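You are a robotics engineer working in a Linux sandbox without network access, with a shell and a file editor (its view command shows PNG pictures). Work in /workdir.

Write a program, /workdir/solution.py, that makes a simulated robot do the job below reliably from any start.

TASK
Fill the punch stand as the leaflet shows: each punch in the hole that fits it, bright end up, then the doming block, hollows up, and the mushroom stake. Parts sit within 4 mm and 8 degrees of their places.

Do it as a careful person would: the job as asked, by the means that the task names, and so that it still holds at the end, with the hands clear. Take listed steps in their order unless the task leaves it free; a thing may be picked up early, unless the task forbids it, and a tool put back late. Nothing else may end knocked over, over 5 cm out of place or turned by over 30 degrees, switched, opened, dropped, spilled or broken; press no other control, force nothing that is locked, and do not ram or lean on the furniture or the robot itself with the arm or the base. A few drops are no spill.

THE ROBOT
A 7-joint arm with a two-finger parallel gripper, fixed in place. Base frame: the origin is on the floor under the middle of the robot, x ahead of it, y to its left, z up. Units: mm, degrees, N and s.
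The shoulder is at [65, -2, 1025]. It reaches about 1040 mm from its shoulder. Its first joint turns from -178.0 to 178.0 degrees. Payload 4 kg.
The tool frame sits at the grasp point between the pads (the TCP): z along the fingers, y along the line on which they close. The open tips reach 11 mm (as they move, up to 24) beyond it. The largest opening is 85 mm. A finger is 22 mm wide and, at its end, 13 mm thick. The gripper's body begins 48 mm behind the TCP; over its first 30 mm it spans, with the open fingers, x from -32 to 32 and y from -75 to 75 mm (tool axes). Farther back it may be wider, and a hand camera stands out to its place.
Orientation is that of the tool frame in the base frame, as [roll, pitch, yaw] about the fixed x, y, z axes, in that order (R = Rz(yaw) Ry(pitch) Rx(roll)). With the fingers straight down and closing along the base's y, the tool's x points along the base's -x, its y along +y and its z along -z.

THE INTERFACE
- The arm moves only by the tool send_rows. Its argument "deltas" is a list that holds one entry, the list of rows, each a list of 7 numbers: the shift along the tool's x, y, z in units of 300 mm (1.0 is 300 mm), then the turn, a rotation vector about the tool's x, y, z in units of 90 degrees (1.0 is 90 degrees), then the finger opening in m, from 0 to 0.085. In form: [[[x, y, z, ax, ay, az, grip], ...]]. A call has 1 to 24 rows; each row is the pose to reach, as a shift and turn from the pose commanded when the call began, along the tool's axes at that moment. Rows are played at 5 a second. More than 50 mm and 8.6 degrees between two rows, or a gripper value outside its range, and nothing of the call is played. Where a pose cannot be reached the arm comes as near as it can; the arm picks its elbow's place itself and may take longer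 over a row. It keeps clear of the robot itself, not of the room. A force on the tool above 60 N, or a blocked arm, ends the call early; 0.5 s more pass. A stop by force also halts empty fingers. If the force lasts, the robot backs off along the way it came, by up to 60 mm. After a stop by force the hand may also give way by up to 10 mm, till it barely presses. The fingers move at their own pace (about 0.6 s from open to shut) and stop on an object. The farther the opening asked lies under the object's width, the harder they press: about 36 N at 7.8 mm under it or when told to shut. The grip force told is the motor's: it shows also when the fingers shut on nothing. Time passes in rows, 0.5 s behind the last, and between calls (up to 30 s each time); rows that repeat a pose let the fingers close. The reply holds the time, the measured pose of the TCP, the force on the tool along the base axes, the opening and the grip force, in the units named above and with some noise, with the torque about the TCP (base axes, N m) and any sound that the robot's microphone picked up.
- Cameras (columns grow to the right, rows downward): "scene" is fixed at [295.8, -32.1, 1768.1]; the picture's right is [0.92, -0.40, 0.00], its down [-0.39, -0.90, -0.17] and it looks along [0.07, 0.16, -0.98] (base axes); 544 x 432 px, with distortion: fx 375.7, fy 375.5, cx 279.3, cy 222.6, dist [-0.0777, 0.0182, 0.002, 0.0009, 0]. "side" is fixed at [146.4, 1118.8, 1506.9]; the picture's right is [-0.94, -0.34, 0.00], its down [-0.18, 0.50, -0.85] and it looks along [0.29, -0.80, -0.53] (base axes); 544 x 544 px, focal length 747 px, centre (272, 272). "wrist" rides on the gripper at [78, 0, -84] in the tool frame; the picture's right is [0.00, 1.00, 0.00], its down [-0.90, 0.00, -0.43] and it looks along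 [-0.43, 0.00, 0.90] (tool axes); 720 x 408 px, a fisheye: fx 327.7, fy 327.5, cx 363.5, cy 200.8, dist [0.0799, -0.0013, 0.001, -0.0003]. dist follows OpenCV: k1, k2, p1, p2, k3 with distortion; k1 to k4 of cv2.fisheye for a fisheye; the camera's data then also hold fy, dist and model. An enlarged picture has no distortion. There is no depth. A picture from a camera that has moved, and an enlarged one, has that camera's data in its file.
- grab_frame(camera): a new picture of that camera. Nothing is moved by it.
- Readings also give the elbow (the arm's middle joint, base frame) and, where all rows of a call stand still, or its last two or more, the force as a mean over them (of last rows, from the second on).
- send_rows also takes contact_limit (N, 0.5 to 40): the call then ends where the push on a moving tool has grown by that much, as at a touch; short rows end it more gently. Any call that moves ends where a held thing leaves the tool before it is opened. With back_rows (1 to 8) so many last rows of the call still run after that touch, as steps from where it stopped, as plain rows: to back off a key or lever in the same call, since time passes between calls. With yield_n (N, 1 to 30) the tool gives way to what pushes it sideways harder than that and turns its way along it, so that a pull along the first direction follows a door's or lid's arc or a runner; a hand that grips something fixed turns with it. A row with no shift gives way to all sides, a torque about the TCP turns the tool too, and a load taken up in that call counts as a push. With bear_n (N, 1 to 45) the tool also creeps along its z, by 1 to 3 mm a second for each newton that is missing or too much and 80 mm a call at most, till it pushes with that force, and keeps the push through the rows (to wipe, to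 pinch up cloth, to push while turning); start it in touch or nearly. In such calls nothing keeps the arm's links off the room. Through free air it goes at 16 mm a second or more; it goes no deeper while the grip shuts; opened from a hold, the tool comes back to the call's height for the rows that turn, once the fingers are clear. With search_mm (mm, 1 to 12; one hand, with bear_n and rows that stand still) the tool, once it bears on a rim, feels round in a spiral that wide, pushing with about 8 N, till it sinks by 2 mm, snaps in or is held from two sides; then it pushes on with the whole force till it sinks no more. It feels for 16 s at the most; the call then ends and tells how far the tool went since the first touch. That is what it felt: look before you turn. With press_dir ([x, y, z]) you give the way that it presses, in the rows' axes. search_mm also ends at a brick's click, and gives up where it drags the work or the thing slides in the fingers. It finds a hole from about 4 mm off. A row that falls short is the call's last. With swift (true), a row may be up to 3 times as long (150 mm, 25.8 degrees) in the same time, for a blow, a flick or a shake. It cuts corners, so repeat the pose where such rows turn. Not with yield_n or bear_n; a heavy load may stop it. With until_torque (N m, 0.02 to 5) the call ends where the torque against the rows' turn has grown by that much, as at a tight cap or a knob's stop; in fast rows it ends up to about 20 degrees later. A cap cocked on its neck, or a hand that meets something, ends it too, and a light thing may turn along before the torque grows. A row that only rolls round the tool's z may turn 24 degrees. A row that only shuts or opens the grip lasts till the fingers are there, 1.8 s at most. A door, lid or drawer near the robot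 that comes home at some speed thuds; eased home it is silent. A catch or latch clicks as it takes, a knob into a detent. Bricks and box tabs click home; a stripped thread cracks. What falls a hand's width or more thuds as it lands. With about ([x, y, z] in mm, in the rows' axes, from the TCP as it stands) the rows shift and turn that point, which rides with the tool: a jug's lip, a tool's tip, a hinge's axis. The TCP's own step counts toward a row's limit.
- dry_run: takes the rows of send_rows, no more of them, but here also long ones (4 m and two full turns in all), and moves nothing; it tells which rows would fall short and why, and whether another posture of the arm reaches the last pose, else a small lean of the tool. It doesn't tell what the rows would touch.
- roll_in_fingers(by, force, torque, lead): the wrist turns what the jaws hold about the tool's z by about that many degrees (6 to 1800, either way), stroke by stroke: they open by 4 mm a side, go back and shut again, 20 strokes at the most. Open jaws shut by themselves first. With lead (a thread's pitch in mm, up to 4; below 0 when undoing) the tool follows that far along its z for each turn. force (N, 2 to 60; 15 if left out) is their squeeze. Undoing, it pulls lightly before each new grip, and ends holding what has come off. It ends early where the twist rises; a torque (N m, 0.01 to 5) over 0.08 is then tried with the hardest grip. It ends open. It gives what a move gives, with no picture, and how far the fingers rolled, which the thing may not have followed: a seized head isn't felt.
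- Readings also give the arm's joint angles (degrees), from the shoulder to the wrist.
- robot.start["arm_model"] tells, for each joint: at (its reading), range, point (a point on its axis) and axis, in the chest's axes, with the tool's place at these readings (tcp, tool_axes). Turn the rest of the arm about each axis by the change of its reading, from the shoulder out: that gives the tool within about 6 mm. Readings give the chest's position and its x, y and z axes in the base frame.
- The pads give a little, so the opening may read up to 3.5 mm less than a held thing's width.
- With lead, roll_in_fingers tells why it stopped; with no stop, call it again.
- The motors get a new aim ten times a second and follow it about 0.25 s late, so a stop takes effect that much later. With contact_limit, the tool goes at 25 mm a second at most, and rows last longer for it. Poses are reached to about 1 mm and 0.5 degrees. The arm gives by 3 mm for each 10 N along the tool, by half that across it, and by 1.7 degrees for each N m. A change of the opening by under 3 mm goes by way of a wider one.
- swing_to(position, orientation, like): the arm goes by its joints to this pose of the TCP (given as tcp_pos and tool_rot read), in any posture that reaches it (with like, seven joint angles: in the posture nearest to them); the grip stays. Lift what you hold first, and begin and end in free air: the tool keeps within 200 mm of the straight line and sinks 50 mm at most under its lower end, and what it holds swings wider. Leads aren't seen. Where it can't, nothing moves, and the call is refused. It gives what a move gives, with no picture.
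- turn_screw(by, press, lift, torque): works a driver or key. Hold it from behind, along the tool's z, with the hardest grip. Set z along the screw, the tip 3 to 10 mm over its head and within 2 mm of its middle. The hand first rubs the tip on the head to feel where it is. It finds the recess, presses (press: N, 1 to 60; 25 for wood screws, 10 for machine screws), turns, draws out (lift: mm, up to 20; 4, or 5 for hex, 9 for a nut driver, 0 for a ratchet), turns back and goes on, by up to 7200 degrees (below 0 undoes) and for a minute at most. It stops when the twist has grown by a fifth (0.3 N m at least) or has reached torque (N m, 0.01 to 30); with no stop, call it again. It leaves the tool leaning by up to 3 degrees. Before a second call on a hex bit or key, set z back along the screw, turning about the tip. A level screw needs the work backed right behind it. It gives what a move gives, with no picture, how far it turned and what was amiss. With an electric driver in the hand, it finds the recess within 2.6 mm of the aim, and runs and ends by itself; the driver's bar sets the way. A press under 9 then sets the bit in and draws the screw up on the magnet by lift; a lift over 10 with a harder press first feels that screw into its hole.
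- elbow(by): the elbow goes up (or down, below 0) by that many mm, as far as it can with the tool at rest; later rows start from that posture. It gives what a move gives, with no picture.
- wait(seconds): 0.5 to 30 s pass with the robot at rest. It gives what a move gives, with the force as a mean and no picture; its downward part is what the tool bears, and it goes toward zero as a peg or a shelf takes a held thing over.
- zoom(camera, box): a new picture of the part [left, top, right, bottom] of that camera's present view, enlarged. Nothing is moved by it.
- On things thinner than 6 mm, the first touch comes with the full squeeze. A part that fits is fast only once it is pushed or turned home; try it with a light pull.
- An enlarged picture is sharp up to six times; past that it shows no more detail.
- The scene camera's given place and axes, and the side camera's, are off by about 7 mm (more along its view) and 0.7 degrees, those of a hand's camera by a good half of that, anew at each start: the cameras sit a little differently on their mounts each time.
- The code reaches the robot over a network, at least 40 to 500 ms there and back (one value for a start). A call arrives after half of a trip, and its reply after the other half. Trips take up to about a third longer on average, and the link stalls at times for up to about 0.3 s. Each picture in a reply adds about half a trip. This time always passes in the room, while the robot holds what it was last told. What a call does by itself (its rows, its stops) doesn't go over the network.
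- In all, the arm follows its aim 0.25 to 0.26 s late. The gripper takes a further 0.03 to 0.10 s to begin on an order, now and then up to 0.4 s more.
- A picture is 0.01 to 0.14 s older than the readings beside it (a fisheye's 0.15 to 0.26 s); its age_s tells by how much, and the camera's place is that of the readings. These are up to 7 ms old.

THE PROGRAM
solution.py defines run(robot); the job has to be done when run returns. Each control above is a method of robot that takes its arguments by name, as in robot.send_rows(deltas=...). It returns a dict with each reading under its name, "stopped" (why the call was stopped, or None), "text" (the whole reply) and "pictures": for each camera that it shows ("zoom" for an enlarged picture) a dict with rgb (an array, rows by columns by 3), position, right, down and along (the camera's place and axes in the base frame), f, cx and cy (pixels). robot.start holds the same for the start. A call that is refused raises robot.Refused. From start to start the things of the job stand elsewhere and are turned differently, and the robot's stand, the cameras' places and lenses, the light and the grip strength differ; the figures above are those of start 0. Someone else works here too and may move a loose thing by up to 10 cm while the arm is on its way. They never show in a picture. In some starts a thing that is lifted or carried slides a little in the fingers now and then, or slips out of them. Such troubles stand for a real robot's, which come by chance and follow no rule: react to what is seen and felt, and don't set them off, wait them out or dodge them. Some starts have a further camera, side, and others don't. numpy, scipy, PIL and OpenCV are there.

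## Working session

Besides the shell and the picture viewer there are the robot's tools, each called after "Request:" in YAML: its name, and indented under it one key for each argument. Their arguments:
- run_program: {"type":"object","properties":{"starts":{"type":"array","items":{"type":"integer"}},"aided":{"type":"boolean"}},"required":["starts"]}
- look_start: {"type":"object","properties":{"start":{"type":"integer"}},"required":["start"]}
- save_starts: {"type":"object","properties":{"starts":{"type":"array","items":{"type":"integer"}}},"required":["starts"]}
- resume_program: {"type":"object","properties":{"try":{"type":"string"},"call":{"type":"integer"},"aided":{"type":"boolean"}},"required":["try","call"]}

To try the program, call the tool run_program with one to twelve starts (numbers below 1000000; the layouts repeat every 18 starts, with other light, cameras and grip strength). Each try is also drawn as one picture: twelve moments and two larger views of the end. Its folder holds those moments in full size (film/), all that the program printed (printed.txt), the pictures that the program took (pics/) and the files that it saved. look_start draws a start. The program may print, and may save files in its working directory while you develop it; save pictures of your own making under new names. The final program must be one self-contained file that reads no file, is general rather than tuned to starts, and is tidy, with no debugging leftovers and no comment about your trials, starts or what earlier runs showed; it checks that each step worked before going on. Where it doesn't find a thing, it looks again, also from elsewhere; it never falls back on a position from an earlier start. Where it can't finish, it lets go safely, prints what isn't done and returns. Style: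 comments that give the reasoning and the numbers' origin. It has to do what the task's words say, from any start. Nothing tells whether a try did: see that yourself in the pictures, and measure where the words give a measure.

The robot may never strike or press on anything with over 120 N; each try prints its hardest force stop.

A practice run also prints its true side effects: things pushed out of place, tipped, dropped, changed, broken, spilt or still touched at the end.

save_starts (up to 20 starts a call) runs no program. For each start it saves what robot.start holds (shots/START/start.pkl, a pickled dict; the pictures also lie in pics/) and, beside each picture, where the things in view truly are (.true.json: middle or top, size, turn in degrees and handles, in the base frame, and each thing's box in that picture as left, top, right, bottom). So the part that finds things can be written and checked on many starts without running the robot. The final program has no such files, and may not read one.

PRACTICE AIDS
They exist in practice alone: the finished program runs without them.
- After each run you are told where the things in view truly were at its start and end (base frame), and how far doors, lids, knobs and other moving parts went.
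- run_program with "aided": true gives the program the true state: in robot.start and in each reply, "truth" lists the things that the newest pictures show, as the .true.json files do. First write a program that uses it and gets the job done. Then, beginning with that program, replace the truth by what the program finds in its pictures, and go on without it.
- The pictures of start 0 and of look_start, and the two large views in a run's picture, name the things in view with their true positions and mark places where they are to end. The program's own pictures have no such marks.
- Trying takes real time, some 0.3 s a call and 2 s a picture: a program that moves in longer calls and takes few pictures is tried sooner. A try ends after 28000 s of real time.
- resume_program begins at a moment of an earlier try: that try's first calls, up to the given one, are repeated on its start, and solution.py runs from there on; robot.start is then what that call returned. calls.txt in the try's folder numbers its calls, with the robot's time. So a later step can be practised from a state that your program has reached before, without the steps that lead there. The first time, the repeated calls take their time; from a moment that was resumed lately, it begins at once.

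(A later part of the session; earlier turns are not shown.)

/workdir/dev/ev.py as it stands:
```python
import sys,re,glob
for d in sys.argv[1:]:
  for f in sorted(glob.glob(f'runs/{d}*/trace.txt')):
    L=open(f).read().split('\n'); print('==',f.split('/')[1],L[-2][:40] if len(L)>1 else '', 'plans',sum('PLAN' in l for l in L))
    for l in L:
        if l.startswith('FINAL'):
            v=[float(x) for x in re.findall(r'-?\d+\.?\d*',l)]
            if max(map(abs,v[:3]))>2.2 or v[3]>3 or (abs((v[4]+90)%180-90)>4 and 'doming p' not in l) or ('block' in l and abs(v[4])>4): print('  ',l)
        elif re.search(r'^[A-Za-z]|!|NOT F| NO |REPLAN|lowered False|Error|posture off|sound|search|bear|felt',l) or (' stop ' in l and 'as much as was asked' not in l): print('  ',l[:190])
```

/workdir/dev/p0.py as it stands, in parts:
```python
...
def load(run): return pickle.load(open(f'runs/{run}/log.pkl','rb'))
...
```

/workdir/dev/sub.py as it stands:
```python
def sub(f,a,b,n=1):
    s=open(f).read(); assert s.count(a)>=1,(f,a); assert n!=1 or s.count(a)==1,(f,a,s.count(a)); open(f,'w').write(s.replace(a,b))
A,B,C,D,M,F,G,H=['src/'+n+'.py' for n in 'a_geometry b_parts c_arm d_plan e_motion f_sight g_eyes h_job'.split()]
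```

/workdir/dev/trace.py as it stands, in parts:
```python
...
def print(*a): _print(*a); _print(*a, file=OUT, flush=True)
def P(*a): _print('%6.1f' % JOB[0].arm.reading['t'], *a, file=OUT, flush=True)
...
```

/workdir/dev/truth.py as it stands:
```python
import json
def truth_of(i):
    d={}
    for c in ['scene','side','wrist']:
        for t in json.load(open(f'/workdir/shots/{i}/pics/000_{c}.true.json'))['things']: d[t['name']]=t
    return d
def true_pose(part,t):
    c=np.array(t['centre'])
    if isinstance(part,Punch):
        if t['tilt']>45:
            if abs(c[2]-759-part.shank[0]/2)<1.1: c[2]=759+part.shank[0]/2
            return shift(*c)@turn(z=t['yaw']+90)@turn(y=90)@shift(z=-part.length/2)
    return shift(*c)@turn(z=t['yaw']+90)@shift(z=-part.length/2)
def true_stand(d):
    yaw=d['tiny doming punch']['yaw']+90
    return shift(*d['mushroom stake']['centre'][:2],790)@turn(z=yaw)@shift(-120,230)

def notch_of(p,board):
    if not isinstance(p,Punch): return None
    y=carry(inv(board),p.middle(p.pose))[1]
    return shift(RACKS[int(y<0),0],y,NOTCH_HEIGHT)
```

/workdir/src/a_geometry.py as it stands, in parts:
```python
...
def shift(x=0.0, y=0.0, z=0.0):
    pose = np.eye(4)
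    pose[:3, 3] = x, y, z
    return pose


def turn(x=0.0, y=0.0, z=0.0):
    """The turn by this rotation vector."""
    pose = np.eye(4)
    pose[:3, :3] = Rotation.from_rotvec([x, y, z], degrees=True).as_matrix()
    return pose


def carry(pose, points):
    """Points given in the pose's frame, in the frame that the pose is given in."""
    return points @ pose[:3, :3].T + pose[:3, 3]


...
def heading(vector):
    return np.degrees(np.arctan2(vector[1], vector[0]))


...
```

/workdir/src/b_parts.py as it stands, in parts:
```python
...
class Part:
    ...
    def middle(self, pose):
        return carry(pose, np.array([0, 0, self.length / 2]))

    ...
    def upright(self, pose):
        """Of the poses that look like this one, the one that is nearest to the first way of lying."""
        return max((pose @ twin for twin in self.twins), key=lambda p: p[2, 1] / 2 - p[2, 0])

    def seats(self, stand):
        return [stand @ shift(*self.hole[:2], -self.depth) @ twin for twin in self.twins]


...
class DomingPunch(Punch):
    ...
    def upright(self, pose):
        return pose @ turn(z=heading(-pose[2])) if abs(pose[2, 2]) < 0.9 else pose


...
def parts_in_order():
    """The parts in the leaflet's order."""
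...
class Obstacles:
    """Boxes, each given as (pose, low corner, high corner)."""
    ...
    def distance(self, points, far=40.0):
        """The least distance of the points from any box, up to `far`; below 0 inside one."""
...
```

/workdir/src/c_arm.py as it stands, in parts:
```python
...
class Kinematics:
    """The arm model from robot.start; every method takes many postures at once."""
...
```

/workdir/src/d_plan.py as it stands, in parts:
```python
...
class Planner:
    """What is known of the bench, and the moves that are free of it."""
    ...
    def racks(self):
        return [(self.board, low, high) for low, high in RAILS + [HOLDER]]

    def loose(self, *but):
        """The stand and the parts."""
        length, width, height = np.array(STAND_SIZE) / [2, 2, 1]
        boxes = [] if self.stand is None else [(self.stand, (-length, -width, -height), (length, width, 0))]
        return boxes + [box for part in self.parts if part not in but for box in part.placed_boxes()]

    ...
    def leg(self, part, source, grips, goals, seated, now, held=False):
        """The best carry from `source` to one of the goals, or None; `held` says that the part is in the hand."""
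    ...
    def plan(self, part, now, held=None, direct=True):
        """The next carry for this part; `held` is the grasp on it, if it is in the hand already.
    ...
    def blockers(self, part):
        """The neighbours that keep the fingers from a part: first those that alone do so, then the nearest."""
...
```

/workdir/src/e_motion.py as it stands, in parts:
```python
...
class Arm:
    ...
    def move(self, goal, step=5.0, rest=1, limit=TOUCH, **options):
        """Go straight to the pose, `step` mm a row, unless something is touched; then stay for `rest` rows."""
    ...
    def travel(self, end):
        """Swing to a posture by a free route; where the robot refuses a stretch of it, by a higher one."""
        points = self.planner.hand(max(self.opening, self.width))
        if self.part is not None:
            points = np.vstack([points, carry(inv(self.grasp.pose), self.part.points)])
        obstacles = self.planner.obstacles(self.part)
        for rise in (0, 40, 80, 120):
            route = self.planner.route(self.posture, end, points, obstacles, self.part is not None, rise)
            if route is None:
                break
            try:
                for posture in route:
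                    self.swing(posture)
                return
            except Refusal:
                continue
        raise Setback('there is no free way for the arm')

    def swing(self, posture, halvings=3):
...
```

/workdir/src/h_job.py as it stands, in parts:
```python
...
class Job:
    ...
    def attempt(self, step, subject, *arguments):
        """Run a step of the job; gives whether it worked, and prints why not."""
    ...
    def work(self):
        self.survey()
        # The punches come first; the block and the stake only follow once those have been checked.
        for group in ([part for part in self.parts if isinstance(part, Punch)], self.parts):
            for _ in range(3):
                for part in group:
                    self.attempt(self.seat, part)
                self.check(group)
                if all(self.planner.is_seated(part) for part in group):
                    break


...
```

Request:
run_program:
  starts: [57,58,71,72,67,77]
  aided: true

```text
start 57: the program ran to its end; ended at 1245 s after 493 calls; force stops 0; side effects: none; picture: runs/012_start57/film.png
truly, at the start (base frame, mm): medium doming punch middle [457.0, 378.0, 767.0], turned -90.0 degrees; narrow liner middle [444.0, 331.0, 763.0], turned 90.0 degrees; broad planisher middle [452.0, 283.0, 763.0], turned -90.0 degrees; tiny doming punch middle [453.0, 234.0, 764.0], turned -90.0 degrees; wide liner middle [452.0, -131.0, 765.0], turned -90.0 degrees; big doming punch middle [439.0, -181.0, 769.0], turned 90.0 degrees; slim planisher middle [450.0, -227.0, 762.0], turned -90.0 degrees; small doming punch middle [439.0, -276.0, 765.0], turned 90.0 degrees; doming block middle [348.0, 334.0, 758.0], turned 166.0 degrees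; mushroom stake middle [597.0, -178.0, 791.0], turned -90.0 degrees; punch stand middle [477.0, 52.0, 767.0], turned -90.0 degrees; green work board middle [502.0, 52.0, 749.0], turned -90.0 degrees; leaflet middle [819.0, 32.0, 863.0], turned -92.0 degrees
truly, at the end (base frame, mm): medium doming punch middle [524.0, 28.0, 810.0], turned 21.0 degrees; narrow liner middle [478.0, 142.0, 806.0], turned -90.0 degrees; broad planisher middle [478.0, -22.0, 809.0], turned -90.0 degrees; tiny doming punch middle [524.0, 137.0, 806.0], turned -138.0 degrees; wide liner middle [478.0, 92.0, 809.0], turned -90.0 degrees; big doming punch middle [524.0, -33.0, 813.0], turned -41.0 degrees; slim planisher middle [478.0, 37.0, 806.0], turned -90.0 degrees; small doming punch middle [524.0, 84.0, 808.0], turned -21.0 degrees; doming block middle [427.0, 105.0, 793.0], turned -90.0 degrees; mushroom stake middle [428.0, -3.0, 806.0], turned -90.0 degrees; punch stand middle [477.0, 52.0, 767.0], turned -90.0 degrees; green work board middle [502.0, 52.0, 749.0], turned -90.0 degrees
narrow liner: it does not seem to lie as it did
broad planisher: it slipped out of the fingers
The stand is filled.

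start 58: the program ran to its end; ended at 1284 s after 560 calls; force stops 0; side effects: none; picture: runs/012_start58/film.png
truly, at the start (base frame, mm): medium doming punch middle [357.0, 628.0, 767.0], turned -90.0 degrees; narrow liner middle [344.0, 581.0, 763.0], turned 90.0 degrees; broad planisher middle [352.0, 533.0, 763.0], turned -90.0 degrees; tiny doming punch middle [353.0, 484.0, 764.0], turned -90.0 degrees; wide liner middle [352.0, 119.0, 765.0], turned -90.0 degrees; big doming punch middle [339.0, 69.0, 769.0], turned 90.0 degrees; slim planisher middle [349.0, 23.0, 762.0], turned -90.0 degrees; small doming punch middle [339.0, -26.0, 765.0], turned 90.0 degrees; doming block middle [555.0, 588.0, 758.0], turned 72.0 degrees; mushroom stake middle [497.0, 72.0, 791.0], turned -90.0 degrees; punch stand middle [377.0, 302.0, 767.0], turned -90.0 degrees
truly, at the end (base frame, mm): medium doming punch middle [423.0, 278.0, 810.0], turned 42.0 degrees; narrow liner middle [377.0, 392.0, 806.0], turned -90.0 degrees; broad planisher middle [377.0, 227.0, 809.0], turned -90.0 degrees; tiny doming punch middle [424.0, 387.0, 806.0], turned -119.0 degrees; wide liner middle [377.0, 343.0, 809.0], turned -90.0 degrees; big doming punch middle [424.0, 218.0, 813.0], turned -20.0 degrees; slim planisher middle [377.0, 287.0, 806.0], turned -90.0 degrees; small doming punch middle [423.0, 335.0, 808.0], turned 20.0 degrees; doming block middle [328.0, 354.0, 793.0], turned -90.0 degrees; mushroom stake middle [327.0, 248.0, 806.0], turned -90.0 degrees; punch stand middle [377.0, 302.0, 767.0], turned -90.0 degrees; green work board middle [402.0, 302.0, 749.0], turned -90.0 degrees; leaflet middle [717.0, 336.0, 863.0], turned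 -93.0 degrees
doming block: the fingers did not get hold of it
The stand is filled.

start 71: the program ran to its end; ended at 1187 s after 527 calls; force stops 0; side effects: none; picture: runs/012_start71/film.png
truly, at the start (base frame, mm): medium doming punch middle [457.0, 378.0, 767.0], turned -90.0 degrees; narrow liner middle [444.0, 331.0, 763.0], turned 90.0 degrees; broad planisher middle [452.0, 283.0, 763.0], turned -90.0 degrees; tiny doming punch middle [453.0, 234.0, 764.0], turned -90.0 degrees; wide liner middle [452.0, -131.0, 765.0], turned -90.0 degrees; big doming punch middle [439.0, -181.0, 769.0], turned 90.0 degrees; slim planisher middle [450.0, -227.0, 762.0], turned -90.0 degrees; small doming punch middle [439.0, -276.0, 765.0], turned 90.0 degrees; doming block middle [472.0, 450.0, 743.0], turned -1.0 degrees; mushroom stake middle [597.0, -178.0, 791.0], turned -90.0 degrees; blue name plate middle [467.0, 555.0, 766.0], turned -90.0 degrees; red name plate middle [515.0, 555.0, 766.0], turned -90.0 degrees; plate block middle [515.0, 555.0, 740.0], turned -90.0 degrees; yellow name plate middle [563.0, 555.0, 766.0], turned -90.0 degrees; punch stand middle [477.0, 52.0, 767.0], turned -90.0 degrees
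truly, at the end (base frame, mm): medium doming punch middle [524.0, 28.0, 810.0], turned 63.0 degrees; narrow liner middle [477.0, 143.0, 806.0], turned 90.0 degrees; broad planisher middle [477.0, -22.0, 809.0], turned -90.0 degrees; tiny doming punch middle [524.0, 137.0, 806.0], turned -128.0 degrees; wide liner middle [478.0, 93.0, 809.0], turned -90.0 degrees; big doming punch middle [524.0, -33.0, 813.0], turned -41.0 degrees; slim planisher middle [478.0, 37.0, 806.0], turned -90.0 degrees; small doming punch middle [524.0, 84.0, 808.0], turned -40.0 degrees; doming block middle [427.0, 105.0, 793.0], turned -90.0 degrees; mushroom stake middle [427.0, -3.0, 806.0], turned -90.0 degrees; punch stand middle [477.0, 52.0, 767.0], turned -90.0 degrees; green work board middle [502.0, 52.0, 749.0], turned -90.0 degrees
medium doming punch: it slipped out of the fingers
narrow liner: it slipped out of the fingers
The stand is filled.

start 72: the program ran to its end; ended at 1051 s after 486 calls; force stops 0; side effects: none; picture: runs/012_start72/film.png
truly, at the start (base frame, mm): medium doming punch middle [457.0, 428.0, 767.0], turned -90.0 degrees; narrow liner middle [444.0, 381.0, 763.0], turned 90.0 degrees; broad planisher middle [452.0, 333.0, 763.0], turned -90.0 degrees; tiny doming punch middle [453.0, 284.0, 764.0], turned -90.0 degrees; wide liner middle [452.0, -81.0, 765.0], turned -90.0 degrees; big doming punch middle [439.0, -131.0, 769.0], turned 90.0 degrees; slim planisher middle [450.0, -177.0, 762.0], turned -90.0 degrees; small doming punch middle [439.0, -226.0, 765.0], turned 90.0 degrees; doming block middle [653.0, 399.0, 758.0], turned -82.0 degrees; mushroom stake middle [597.0, -128.0, 791.0], turned -90.0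 degrees; punch stand middle [477.0, 102.0, 767.0], turned -90.0 degrees; green work board middle [502.0, 102.0, 749.0], turned -90.0 degrees; leaflet middle [822.0, 91.0, 863.0], turned -90.0 degrees
truly, at the end (base frame, mm): medium doming punch middle [524.0, 77.0, 810.0], turned 1.0 degrees; narrow liner middle [478.0, 192.0, 806.0], turned -90.0 degrees; broad planisher middle [477.0, 27.0, 809.0], turned -90.0 degrees; tiny doming punch middle [524.0, 187.0, 806.0], turned -142.0 degrees; wide liner middle [478.0, 142.0, 809.0], turned -90.0 degrees; big doming punch middle [524.0, 17.0, 813.0], turned -42.0 degrees; slim planisher middle [478.0, 87.0, 806.0], turned -90.0 degrees; small doming punch middle [523.0, 134.0, 808.0], turned -20.0 degrees; doming block middle [428.0, 154.0, 793.0], turned -90.0 degrees; mushroom stake middle [428.0, 47.0, 806.0], turned -90.0 degrees; punch stand middle [477.0, 102.0, 767.0], turned -90.0 degrees; green work board middle [502.0, 102.0, 749.0], turned -90.0 degrees; leaflet middle [822.0, 91.0, 863.0], turned -90.0 degrees
The stand is filled.

start 67: the program ran to its end; ended at 1083 s after 476 calls; force stops 0; side effects: none; picture: runs/012_start67/film.png
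truly, at the start (base frame, mm): medium doming punch middle [407.0, 527.0, 767.0], turned -90.0 degrees; narrow liner middle [395.0, 481.0, 763.0], turned 90.0 degrees; broad planisher middle [402.0, 433.0, 763.0], turned -90.0 degrees; tiny doming punch middle [403.0, 384.0, 764.0], turned -90.0 degrees; wide liner middle [402.0, 19.0, 765.0], turned -90.0 degrees; big doming punch middle [389.0, -31.0, 769.0], turned 90.0 degrees; slim planisher middle [400.0, -77.0, 762.0], turned -90.0 degrees; small doming punch middle [389.0, -126.0, 765.0], turned 90.0 degrees; doming block middle [459.0, 599.0, 743.0], turned 5.0 degrees; mushroom stake middle [547.0, -28.0, 791.0], turned -90.0 degrees; punch stand middle [427.0, 202.0, 767.0], turned -90.0 degrees
truly, at the end (base frame, mm): medium doming punch middle [474.0, 178.0, 810.0], turned 2.0 degrees; narrow liner middle [428.0, 292.0, 806.0], turned -91.0 degrees; broad planisher middle [427.0, 126.0, 809.0], turned -90.0 degrees; tiny doming punch middle [474.0, 287.0, 806.0], turned -118.0 degrees; wide liner middle [428.0, 241.0, 809.0], turned -90.0 degrees; big doming punch middle [473.0, 117.0, 813.0], turned -21.0 degrees; slim planisher middle [428.0, 187.0, 806.0], turned -90.0 degrees; small doming punch middle [474.0, 233.0, 808.0], turned 19.0 degrees; doming block middle [377.0, 254.0, 793.0], turned -90.0 degrees; mushroom stake middle [378.0, 147.0, 806.0], turned -89.0 degrees; punch stand middle [427.0, 202.0, 767.0], turned -90.0 degrees; green work board middle [452.0, 202.0, 749.0], turned -90.0 degrees; leaflet middle [761.0, 211.0, 863.0], turned -88.0 degrees
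The stand is filled.

start 77: the program ran to its end; ended at 1047 s after 460 calls; force stops 0; side effects: none; picture: runs/012_start77/film.png
truly, at the start (base frame, mm): medium doming punch middle [507.0, 428.0, 767.0], turned -90.0 degrees; narrow liner middle [494.0, 381.0, 763.0], turned 90.0 degrees; broad planisher middle [502.0, 333.0, 763.0], turned -90.0 degrees; tiny doming punch middle [503.0, 284.0, 764.0], turned -90.0 degrees; wide liner middle [502.0, -81.0, 765.0], turned -90.0 degrees; big doming punch middle [489.0, -131.0, 769.0], turned 90.0 degrees; slim planisher middle [500.0, -177.0, 762.0], turned -90.0 degrees; small doming punch middle [489.0, -226.0, 765.0], turned 90.0 degrees; doming block middle [707.0, 159.0, 758.0], turned -156.0 degrees; mushroom stake middle [647.0, -128.0, 791.0], turned -90.0 degrees; punch stand middle [527.0, 102.0, 767.0], turned -90.0 degrees; blue name plate middle [517.0, 605.0, 766.0], turned -90.0 degrees
truly, at the end (base frame, mm): medium doming punch middle [574.0, 77.0, 810.0], turned 1.0 degrees; narrow liner middle [528.0, 193.0, 806.0], turned -90.0 degrees; broad planisher middle [528.0, 27.0, 809.0], turned -90.0 degrees; tiny doming punch middle [574.0, 187.0, 806.0], turned -137.0 degrees; wide liner middle [527.0, 142.0, 809.0], turned -90.0 degrees; big doming punch middle [574.0, 18.0, 813.0], turned -41.0 degrees; slim planisher middle [528.0, 87.0, 806.0], turned -90.0 degrees; small doming punch middle [574.0, 134.0, 808.0], turned -41.0 degrees; doming block middle [477.0, 154.0, 793.0], turned -90.0 degrees; mushroom stake middle [478.0, 47.0, 806.0], turned -90.0 degrees; punch stand middle [527.0, 102.0, 767.0], turned -90.0 degrees; green work board middle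 [552.0, 102.0, 749.0], turned -90.0 degrees; leaflet middle [859.0, 29.0, 863.0], turned -89.0 degrees
The stand is filled.
```

```bash
cd /workdir; python3 dev/ev.py 012 | cut -c1-170; grep -h ' grasp #' runs/012*/trace.txt | awk '$4>1' | cut -c8-190;  grep -h -B4 -A6 'did not get hold' runs/012_start58/trace.txt | cut -c1-190; grep -B3 -A3 'does not seem' runs/012_start57/trace.txt | cut -c1-190
```

```text
== 012_start57 1214.8 end, cpu 530 plans 14
    580.5   confirm #31 NO 0.66 9 [ 0.8 -0.3  0. ] [-0.2 -0.4  0. ] err [ 0.1 -0.2  1.2] tilt 90 yaw 90.0
   narrow liner: it does not seem to lie as it did
    982.6   ! Slip swing_to it slipped out of the fingers since 980.4 [445.0, 341.0, 799.6] [ 32.  45. -16.  91.  16.  47.  96.] [ 33.  45. -14.  91.  14.  46.  97.] [444
   broad planisher: it slipped out of the fingers
   The stand is filled.
== 012_start58 1276.0 end, cpu 270 plans 16
    839.8   ! Refusal swing_to swing_to was refused (it found no way there; nothing moved) since 839.8 [358.7, 130.6, 881.6] [ 31.   8.  16. 141. -39.  16.   1.] [ 52.  1
   doming block: the fingers did not get hold of it
   The stand is filled.
== 012_start67 1053.2 end, cpu 372 plans 13
    914.9   posture off [-14.  -0. -69. 131.  60.  46.  28.] [  0.  -1. -55. 131.  60.  46.  28.]
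    917.9   posture off [ -2.   1. -53. 122.  44.  47. -17.] [ 15.   0. -36. 123.  43.  46. -16.]
   The stand is filled.
== 012_start71 1160.5 end, cpu 435 plans 16
    262.0 REPLAN tiny doming punch seat (0, 72, False, False) tip [-1.3 34.9] cost 0.6 short 6.0 [  61.   60.   14.   93.   54.   76. -149.] [  61.   62.   12.   92.   54
    369.6   ! Slip swing_to it slipped out of the fingers since 368.4 [454.3, 372.4, 905.2] [ 35.  46.  -1.  66. -12.  79. -30.] [ 26.  46.  -3.  70. -18.  80.  -6.] [462
   medium doming punch: it slipped out of the fingers
    531.3   ! Slip swing_to it slipped out of the fingers since 530.3 [432.2, 330.3, 856.8] [ 63.  53. -15. 129. -70. -79.  -2.] [ 64.  53. -14. 129. -71. -79.  -3.] [432
   narrow liner: it slipped out of the fingers
   1004.7   ! Refusal swing_to swing_to was refused (it found no way there; nothing moved) since 1004.7 [444.0, 229.6, 960.1] [ 89.  22.  34. 136. -83. -36. -32.] [ 72.  
   1008.1   ! Refusal swing_to swing_to was refused (it found no way there; nothing moved) since 1008.1 [455.3, 103.1, 960.2] [ 65.   2.  51. 140. -88.   0. -55.] [ 45.  
   1047.2   posture off [ 29.  -2.  36. 119. -21.  43.  49.] [ 10.  -1.  17. 119. -22.  43.  50.]
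   The stand is filled.
== 012_start72 1024.6 end, cpu 396 plans 13
    881.6   ! Refusal swing_to swing_to was refused (it found no way there; nothing moved) since 881.6 [445.2, 28.3, 1020.8] [-26.  -9. -45. 141. -93. -18. -95.] [-25. -1
    883.4   ! Refusal swing_to swing_to was refused (it found no way there; nothing moved) since 883.4 [455.8, 47.0, 1028.5] [-27. -10. -38. 141. -74.  -6. -84.] [-25. -1
    883.4   ! Refusal swing_to swing_to was refused (it found no way there; nothing moved) since 883.4 [455.8, 47.0, 1028.5] [-27. -10. -38. 141. -74.  -6. -84.] [-26. -1
    883.4   ! Refusal swing_to swing_to was refused (it found no way there; nothing moved) since 883.4 [455.8, 47.0, 1028.5] [-27. -10. -38. 141. -74.  -6. -84.] [-26. -1
    883.4   ! Refusal swing_to swing_to was refused (it found no way there; nothing moved) since 883.4 [455.8, 47.0, 1028.5] [-27. -10. -38. 141. -74.  -6. -84.] [-27. -1
    883.4   ! Refusal swing_to swing_to was refused (it found no way there; nothing moved) since 883.4 [455.8, 47.0, 1028.5] [-27. -10. -38. 141. -74.  -6. -84.] [-27. -1
    883.4   ! Refusal swing_to swing_to was refused (it found no way there; nothing moved) since 883.4 [455.8, 47.0, 1028.5] [-27. -10. -38. 141. -74.  -6. -84.] [-27. -1
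    883.4   ! Refusal swing_to swing_to was refused (it found no way there; nothing moved) since 883.4 [455.8, 47.0, 1028.5] [-27. -10. -38. 141. -74.  -6. -84.] [-27. -1
   The stand is filled.
== 012_start77 1016.4 end, cpu 350 plans 13
   The stand is filled.
  grasp #35 86 q0 0.37 q1 0.72 best 0.77 [-0.  0.  0.] [ 0. -0. -0.] w 8.7 err [-0.9  0.5  0.3] t -> err [-0.9  0.5  0.3] tilt 0 yaw -90.0
  grasp #43 86 q0 0.69 q1 0.82 best 0.89 [0.3 0.  0.6] [-0.   0.9  0. ] w 12.8 err [0.9 0.1 0.3] tilt -> err [0.1 0.1 0.5] tilt 0 yaw -90.0
  grasp #62 86 q0 0.48 q1 0.44 best 0.88 [ 0.9  0.6 -4.7] [ 0.  -0.6 -0.1] w 50.1 err [-0.   0.2  5.4] t -> err [-0.7  0.8  0.8] tilt 0 yaw -90.0
  grasp #32 86 q0 0.20 q1 0.29 best 0.46 [0. 0. 0.] [-0. -0.  0.] w 8.6 err [0.3 0.5 0.2] tilt -> err [0.3 0.5 0.2] tilt 0 yaw -90.0
  grasp #16 86 q0 0.33 q1 0.31 best 0.94 [ -2.6   0.4 -11.4] [-0.1 -0.6  0.9] w 9.8 err [-6.  10.3  0.7] t -> err [ 0.2  0.6 -0.2] tilt 1 yaw -134.0
  grasp #39 86 q0 0.78 q1 0.78 best 0.90 [-1.9  0.6 -1.1] [ 0.1 -0.2  0.4] w 13.1 err [ 0.4 -0.5  1.7] t -> err [-1.1 -1.1  0.1] tilt 90 yaw 90.0
  grasp #44 86 q0 0.51 q1 0.53 best 0.91 [ 0.2  0.6 -1.6] [ 0.  -0.7 -0.2] w 12.4 err [ 0.1 -0.6  0.6] t -> err [ 0.8 -1.1 -1. ] tilt 0 yaw -90.0
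  grasp #55 86 q0 0.75 q1 0.71 best 0.88 [-0.5  0.3 -0.6] [-0.6 -0.5 -0.1] w 22.7 err [0.4 0.  0.7] tilt -> err [-0.1 -0.5 -0.1] tilt 89 yaw 89.0
  grasp #60 86 q0 0.31 q1 0.24 best 0.85 [-3.3  0.3 -2.4] [-0.3  0.4  0.5] w 21.9 err [1.4 0.2 2.5] tilt -> err [-0.5 -0.2 -0.9] tilt 1 yaw -90.0
  grasp #22 86 q0 0.77 q1 0.88 best 0.94 [ 0.6  0.1 -1.9] [-0.   3.6  0. ] w 15.3 err [-0.4 -1.2  2. ] t -> err [-0.2  0.4 -0.2] tilt 3 yaw 1.0
  grasp #29 86 q0 0.24 q1 0.57 best 0.57 [0. 0. 0.] [ 0. -0.  0.] w 9.0 err [ 0.4 -0.1  0. ] t -> err [ 0.4 -0.1  0. ] tilt 0 yaw -90.0
  grasp #44 86 q0 0.57 q1 0.59 best 0.95 [-1.1 -0.1 -1.6] [ 0.1 -0.3 -0.1] w 16.0 err [ 0.5 -0.1  1.9] t -> err [ 0.1  0.1 -0.1] tilt 0 yaw -91.0
  grasp #28 86 q0 0.10 q1 0.40 best 0.49 [ 0.  0. -0.] [-0.  0. -0.] w 8.9 err [0.8 0.4 0.1] tilt -> err [0.8 0.4 0.1] tilt 0 yaw -90.0
  grasp #36 86 q0 0.49 q1 0.79 best 0.89 [ 0.3 -0.   0.3] [-0.  -0.1  0. ] w 12.7 err [ 0.2  0.3 -0.1] t -> err [-0.2  0.3 -0.1] tilt 0 yaw -90.0
1115.1 recognise #59 [450.8 503.3 770. ] 18 fits 1 s
          doming block [(240, 0.87, 212), (238, 0.87, 212)] at [450.7 503.5 757.7] board [ 49.8 200.2  12.5] axis [0. 0. 1.] sure True err [-0.3  0.5 -0.3] tilt 0 yaw -89.0
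1115.1 PLAN doming block seat (0, 0, False) tip [0. 7.] cost 0.0 short 4.0 [ 52.  56.  -1.  55.   0.  69. -51.] [ 52.  34.  -1. 104.   1.  42. -54.] 1 s
1123.9   confirm #61 ok 0.9 129 [ 0.2 -0.4  0.3] [ 0.3 -0.1 -0. ] err [-0.3  0.5 -0.3] tilt 0 yaw -89.0
doming block: the fingers did not get hold of it
1150.1 recognise #62 [450.7 503.5 770. ] 102 fits 39 s
          doming block [(207, 0.8, 199), (206, 0.8, 198)] at [412.6 468.8 757.5] board [ 11.6 165.6  12.3] axis [ 0. -0.  1.] sure True err [-0.4  0.8 -0.5] tilt 0 yaw -91.0
1150.1 PLAN doming block seat (180, 0, True) tip [-0. 15.] cost 1.3 short 0.0 [ 48.  48.  -9.  72.   8.  60. -59.] [ 46.  33. -10. 104.   8.  44. -60.] 0 s
1186.9   confirm #64 ok 0.9 130 [-0.1 -0.2  0.4] [ 0.1  0.1 -0.3] err [-0.4  0.8 -0.5] tilt 0 yaw -91.0
1199.7   lifted w 50.0 of 50 [0.4 0.  0.2] [-0. -0. -0.]
1206.3   grasp #65 1 q0 0.88 q1 0.88 best 0.88 [ 0.1  0.1 -0. ] [-0.  -0.3 -0.4] w 50.0 err [-0.6  0.1 -0.3] t -> err [-0.6  0.2 -0.4] tilt 0 yaw -90.0
 561.9   confirm #30 ok 0.92 64 [-0.   0.1 -0.1] [ 0.  -0.1 -0. ] err [-0.3 -0.2  0.2] tilt 0 yaw -41.0
 561.9 PLAN narrow liner seat (0, 28, False, False) tip [-5.7 41.2] cost 3.4 short 0.0 [ 77.  55.  -9. 127.  98.  69.  -1.] [   3.   24.  -33.  131.   86.   27. -110.] 1 s
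 580.5   confirm #31 NO 0.66 9 [ 0.8 -0.3  0. ] [-0.2 -0.4  0. ] err [ 0.1 -0.2  1.2] tilt 90 yaw 90.0
narrow liner: it does not seem to lie as it did
 601.2 recognise #32 [444.1 330.8 770.2] 26 fits 1 s
          narrow liner [(184, 0.91, 115), (184, 0.91, 115)] at [443.8 331.1 763.9] board [-56.7 279.3  18.7] axis [-1.  0. -0.] sure True err [-0.2  0.1  0.9] tilt 90 yaw 90.0
 601.2 PLAN narrow liner seat (0, 31, False, False) tip [-5.4 39.7] cost 3.2 short 0.0 [ 75.  52.  -8. 127.  99.  65.   2.] [  18.   22.  -16.  134.   99.   22. -126.] 1 s
```

```bash
cd /workdir && export OMP_NUM_THREADS=1 OPENBLAS_NUM_THREADS=1 && python3 - <<'E'
exec(open('dev/sub.py').read())
sub(M,"""        for rise in (0, 40, 80, 120):
""","""        for rise in (0, 0, 30, 60, 90):
""")
sub(M,"""            except Refusal:
                continue
""","""            except Refusal:
                # That happens near the arm's singular postures; a short straight move gets it off the spot.
                self.move(shift(z=30) @ self.pose)
""")
sub(H,"""                for part in group:
                    self.attempt(self.seat, part)
""","""                for part in group:
                    # The leaflet's order holds: a part gets a fresh look and a second chance before the next one.
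                    if not self.attempt(self.seat, part):
                        part.sure = False
                        self.attempt(self.seat, part)
""")
E
cat > dev/k7.py <<'E'
# parts at random places on the mat / table: does planning get them seated?
import pickle,time,sys
for f in 'a_geometry b_parts c_arm d_plan'.split(): exec(open(f'src/{f}.py').read())
exec(open('dev/truth.py').read())
np.set_printoptions(precision=0,suppress=True,linewidth=170)
for seed in range(int(sys.argv[1]),int(sys.argv[2])):
    R=np.random.default_rng(seed); i=int(R.integers(18)); k=int(R.integers(10))
    st=pickle.load(open(f'shots/{i}/start.pkl','rb')); K=Kinematics(st); d=truth_of(i)
    parts=parts_in_order(); P=Planner(K,parts); P.stand=true_stand(d); P.board=P.stand@shift(25,0,-45)
    for p in parts: p.pose=true_pose(p,d[p.name]); p.notch=notch_of(p,P.board); p.sure=True
    for p in parts[:k]: p.pose=p.seats(P.stand)[0]
    p=parts[k]; home=p.middle(p.pose); things=Obstacles(P.racks()+P.loose(p))
    while True:
        xy=home[:2]+R.uniform(-110,110,2); b=carry(inv(P.board),np.r_[xy,0])
        ly=p.lying[0] if R.random()<.8 or k==8 else p.lying[R.integers(min(2,len(p.lying)))]
        if p.is_round: ly=turn(y=90-np.degrees(np.arctan((p.width-p.shank[0])/2/(p.length-p.width/2))))
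        pose=shift(*xy,0)@turn(z=R.uniform(0,360))@ly@shift(z=-p.length/2)
        pose=shift(z=P.board[2,3]-carry(pose,np.vstack(p.solids))[:,2].min())@pose
        if abs(b[0])<170 and abs(b[1])<355 and things.distance(carry(pose,p.points))>0.5: break
    def noisy(p,pose): return p.upright(pose@shift(z=p.length/2)@shift(*R.normal(0,.6,3))@turn(*R.normal(0,.6,3))@shift(z=-p.length/2))
    p.pose=noisy(p,pose); now=np.array(st['joint angles']); out=[]; t=time.time()
    for n in range(6):
        try: leg=P.plan(p,now)
        except Setback as e: out.append('FAIL '+str([o.name[:6] for o in P.blockers(p)])); break
        out.append(('seat' if leg.seated else 'rest')+'%.1f'%leg.grasp.cost)
        if leg.seated: break
        p.pose=noisy(p,leg.goal)
    print(seed,'L',i,p.name[:8],b[:2],'hd',round(heading(P.board[:3,:3].T@pose[:3,2])),'gap %.0f'%things.distance(carry(pose,p.points)),*out,'%.0fs'%(time.time()-t),flush=True)
E
(timeout 1500 python3 dev/k7.py 0 60 > /tmp/k7a.txt 2>&1 & timeout 1500 python3 dev/k7.py 60 120 > /tmp/k7b.txt 2>&1; wait); cat /tmp/k7a.txt /tmp/k7b.txt | wc -l; cat /tmp/k7a.txt /tmp/k7b.txt | grep -v ' gap [0-9]* \(rest[0-9.]* \)\?seat'
```

```text
Still running in the background as job /tmp/bash_jobs.1000/5f8d659f184e (pid 4565).
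```

```bash
cat /tmp/bash_jobs.1000/5f8d659f184e/stdout | tail -60; cat /tmp/bash_jobs.1000/5f8d659f184e/stderr | tail; wc -l /tmp/k7a.txt /tmp/k7b.txt; cd /workdir; wc -l src/*.py; cat dev/k7.py
```

```text
120
4 L 13 mushroom [  97. -125.] hd -141 gap 3 FAIL [] 0s
10 L 13 mushroom [  31. -158.] hd -175 gap 18 FAIL [] 0s
33 L 15 narrow l [-89. 335.] hd 73 gap 3 FAIL ['broad '] 1s
59 L 14 wide lin [ -94. -162.] hd -133 gap 4 FAIL [] 2s
73 L 14 narrow l [ 49. 283.] hd -55 gap 40 FAIL [] 0s
101 L 5 mushroom [  34. -163.] hd 170 gap 14 FAIL [] 0s
110 L 10 mushroom [ 160. -232.] hd -105 gap 13 FAIL [] 0s
118 L 7 mushroom [ 167. -196.] hd -48 gap 31 FAIL [] 0s
  60 /tmp/k7a.txt
  60 /tmp/k7b.txt
 120 total
  133 src/a_geometry.py
  239 src/b_parts.py
  100 src/c_arm.py
  318 src/d_plan.py
  100 src/e_motion.py
  179 src/f_sight.py
  237 src/g_eyes.py
  218 src/h_job.py
 1524 total
# parts at random places on the mat / table: does planning get them seated?
import pickle,time,sys
for f in 'a_geometry b_parts c_arm d_plan'.split(): exec(open(f'src/{f}.py').read())
exec(open('dev/truth.py').read())
np.set_printoptions(precision=0,suppress=True,linewidth=170)
for seed in range(int(sys.argv[1]),int(sys.argv[2])):
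    R=np.random.default_rng(seed); i=int(R.integers(18)); k=int(R.integers(10))
    st=pickle.load(open(f'shots/{i}/start.pkl','rb')); K=Kinematics(st); d=truth_of(i)
    parts=parts_in_order(); P=Planner(K,parts); P.stand=true_stand(d); P.board=P.stand@shift(25,0,-45)
    for p in parts: p.pose=true_pose(p,d[p.name]); p.notch=notch_of(p,P.board); p.sure=True
    for p in parts[:k]: p.pose=p.seats(P.stand)[0]
    p=parts[k]; home=p.middle(p.pose); things=Obstacles(P.racks()+P.loose(p))
    while True:
        xy=home[:2]+R.uniform(-110,110,2); b=carry(inv(P.board),np.r_[xy,0])
        ly=p.lying[0] if R.random()<.8 or k==8 else p.lying[R.integers(min(2,len(p.lying)))]
        if p.is_round: ly=turn(y=90-np.degrees(np.arctan((p.width-p.shank[0])/2/(p.length-p.width/2))))
        pose=shift(*xy,0)@turn(z=R.uniform(0,360))@ly@shift(z=-p.length/2)
        pose=shift(z=P.board[2,3]-carry(pose,np.vstack(p.solids))[:,2].min())@pose
        if abs(b[0])<170 and abs(b[1])<355 and things.distance(carry(pose,p.points))>0.5: break
    def noisy(p,pose): return p.upright(pose@shift(z=p.length/2)@shift(*R.normal(0,.6,3))@turn(*R.normal(0,.6,3))@shift(z=-p.length/2))
    p.pose=noisy(p,pose); now=np.array(st['joint angles']); out=[]; t=time.time()
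    for n in range(6):
        try: leg=P.plan(p,now)
        except Setback as e: out.append('FAIL '+str([o.name[:6] for o in P.blockers(p)])); break
        out.append(('seat' if leg.seated else 'rest')+'%.1f'%leg.grasp.cost)
        if leg.seated: break
        p.pose=noisy(p,leg.goal)
    print(seed,'L',i,p.name[:8],b[:2],'hd',round(heading(P.board[:3,:3].T@pose[:3,2])),'gap %.0f'%things.distance(carry(pose,p.points)),*out,'%.0fs'%(time.time()-t),flush=True)
```

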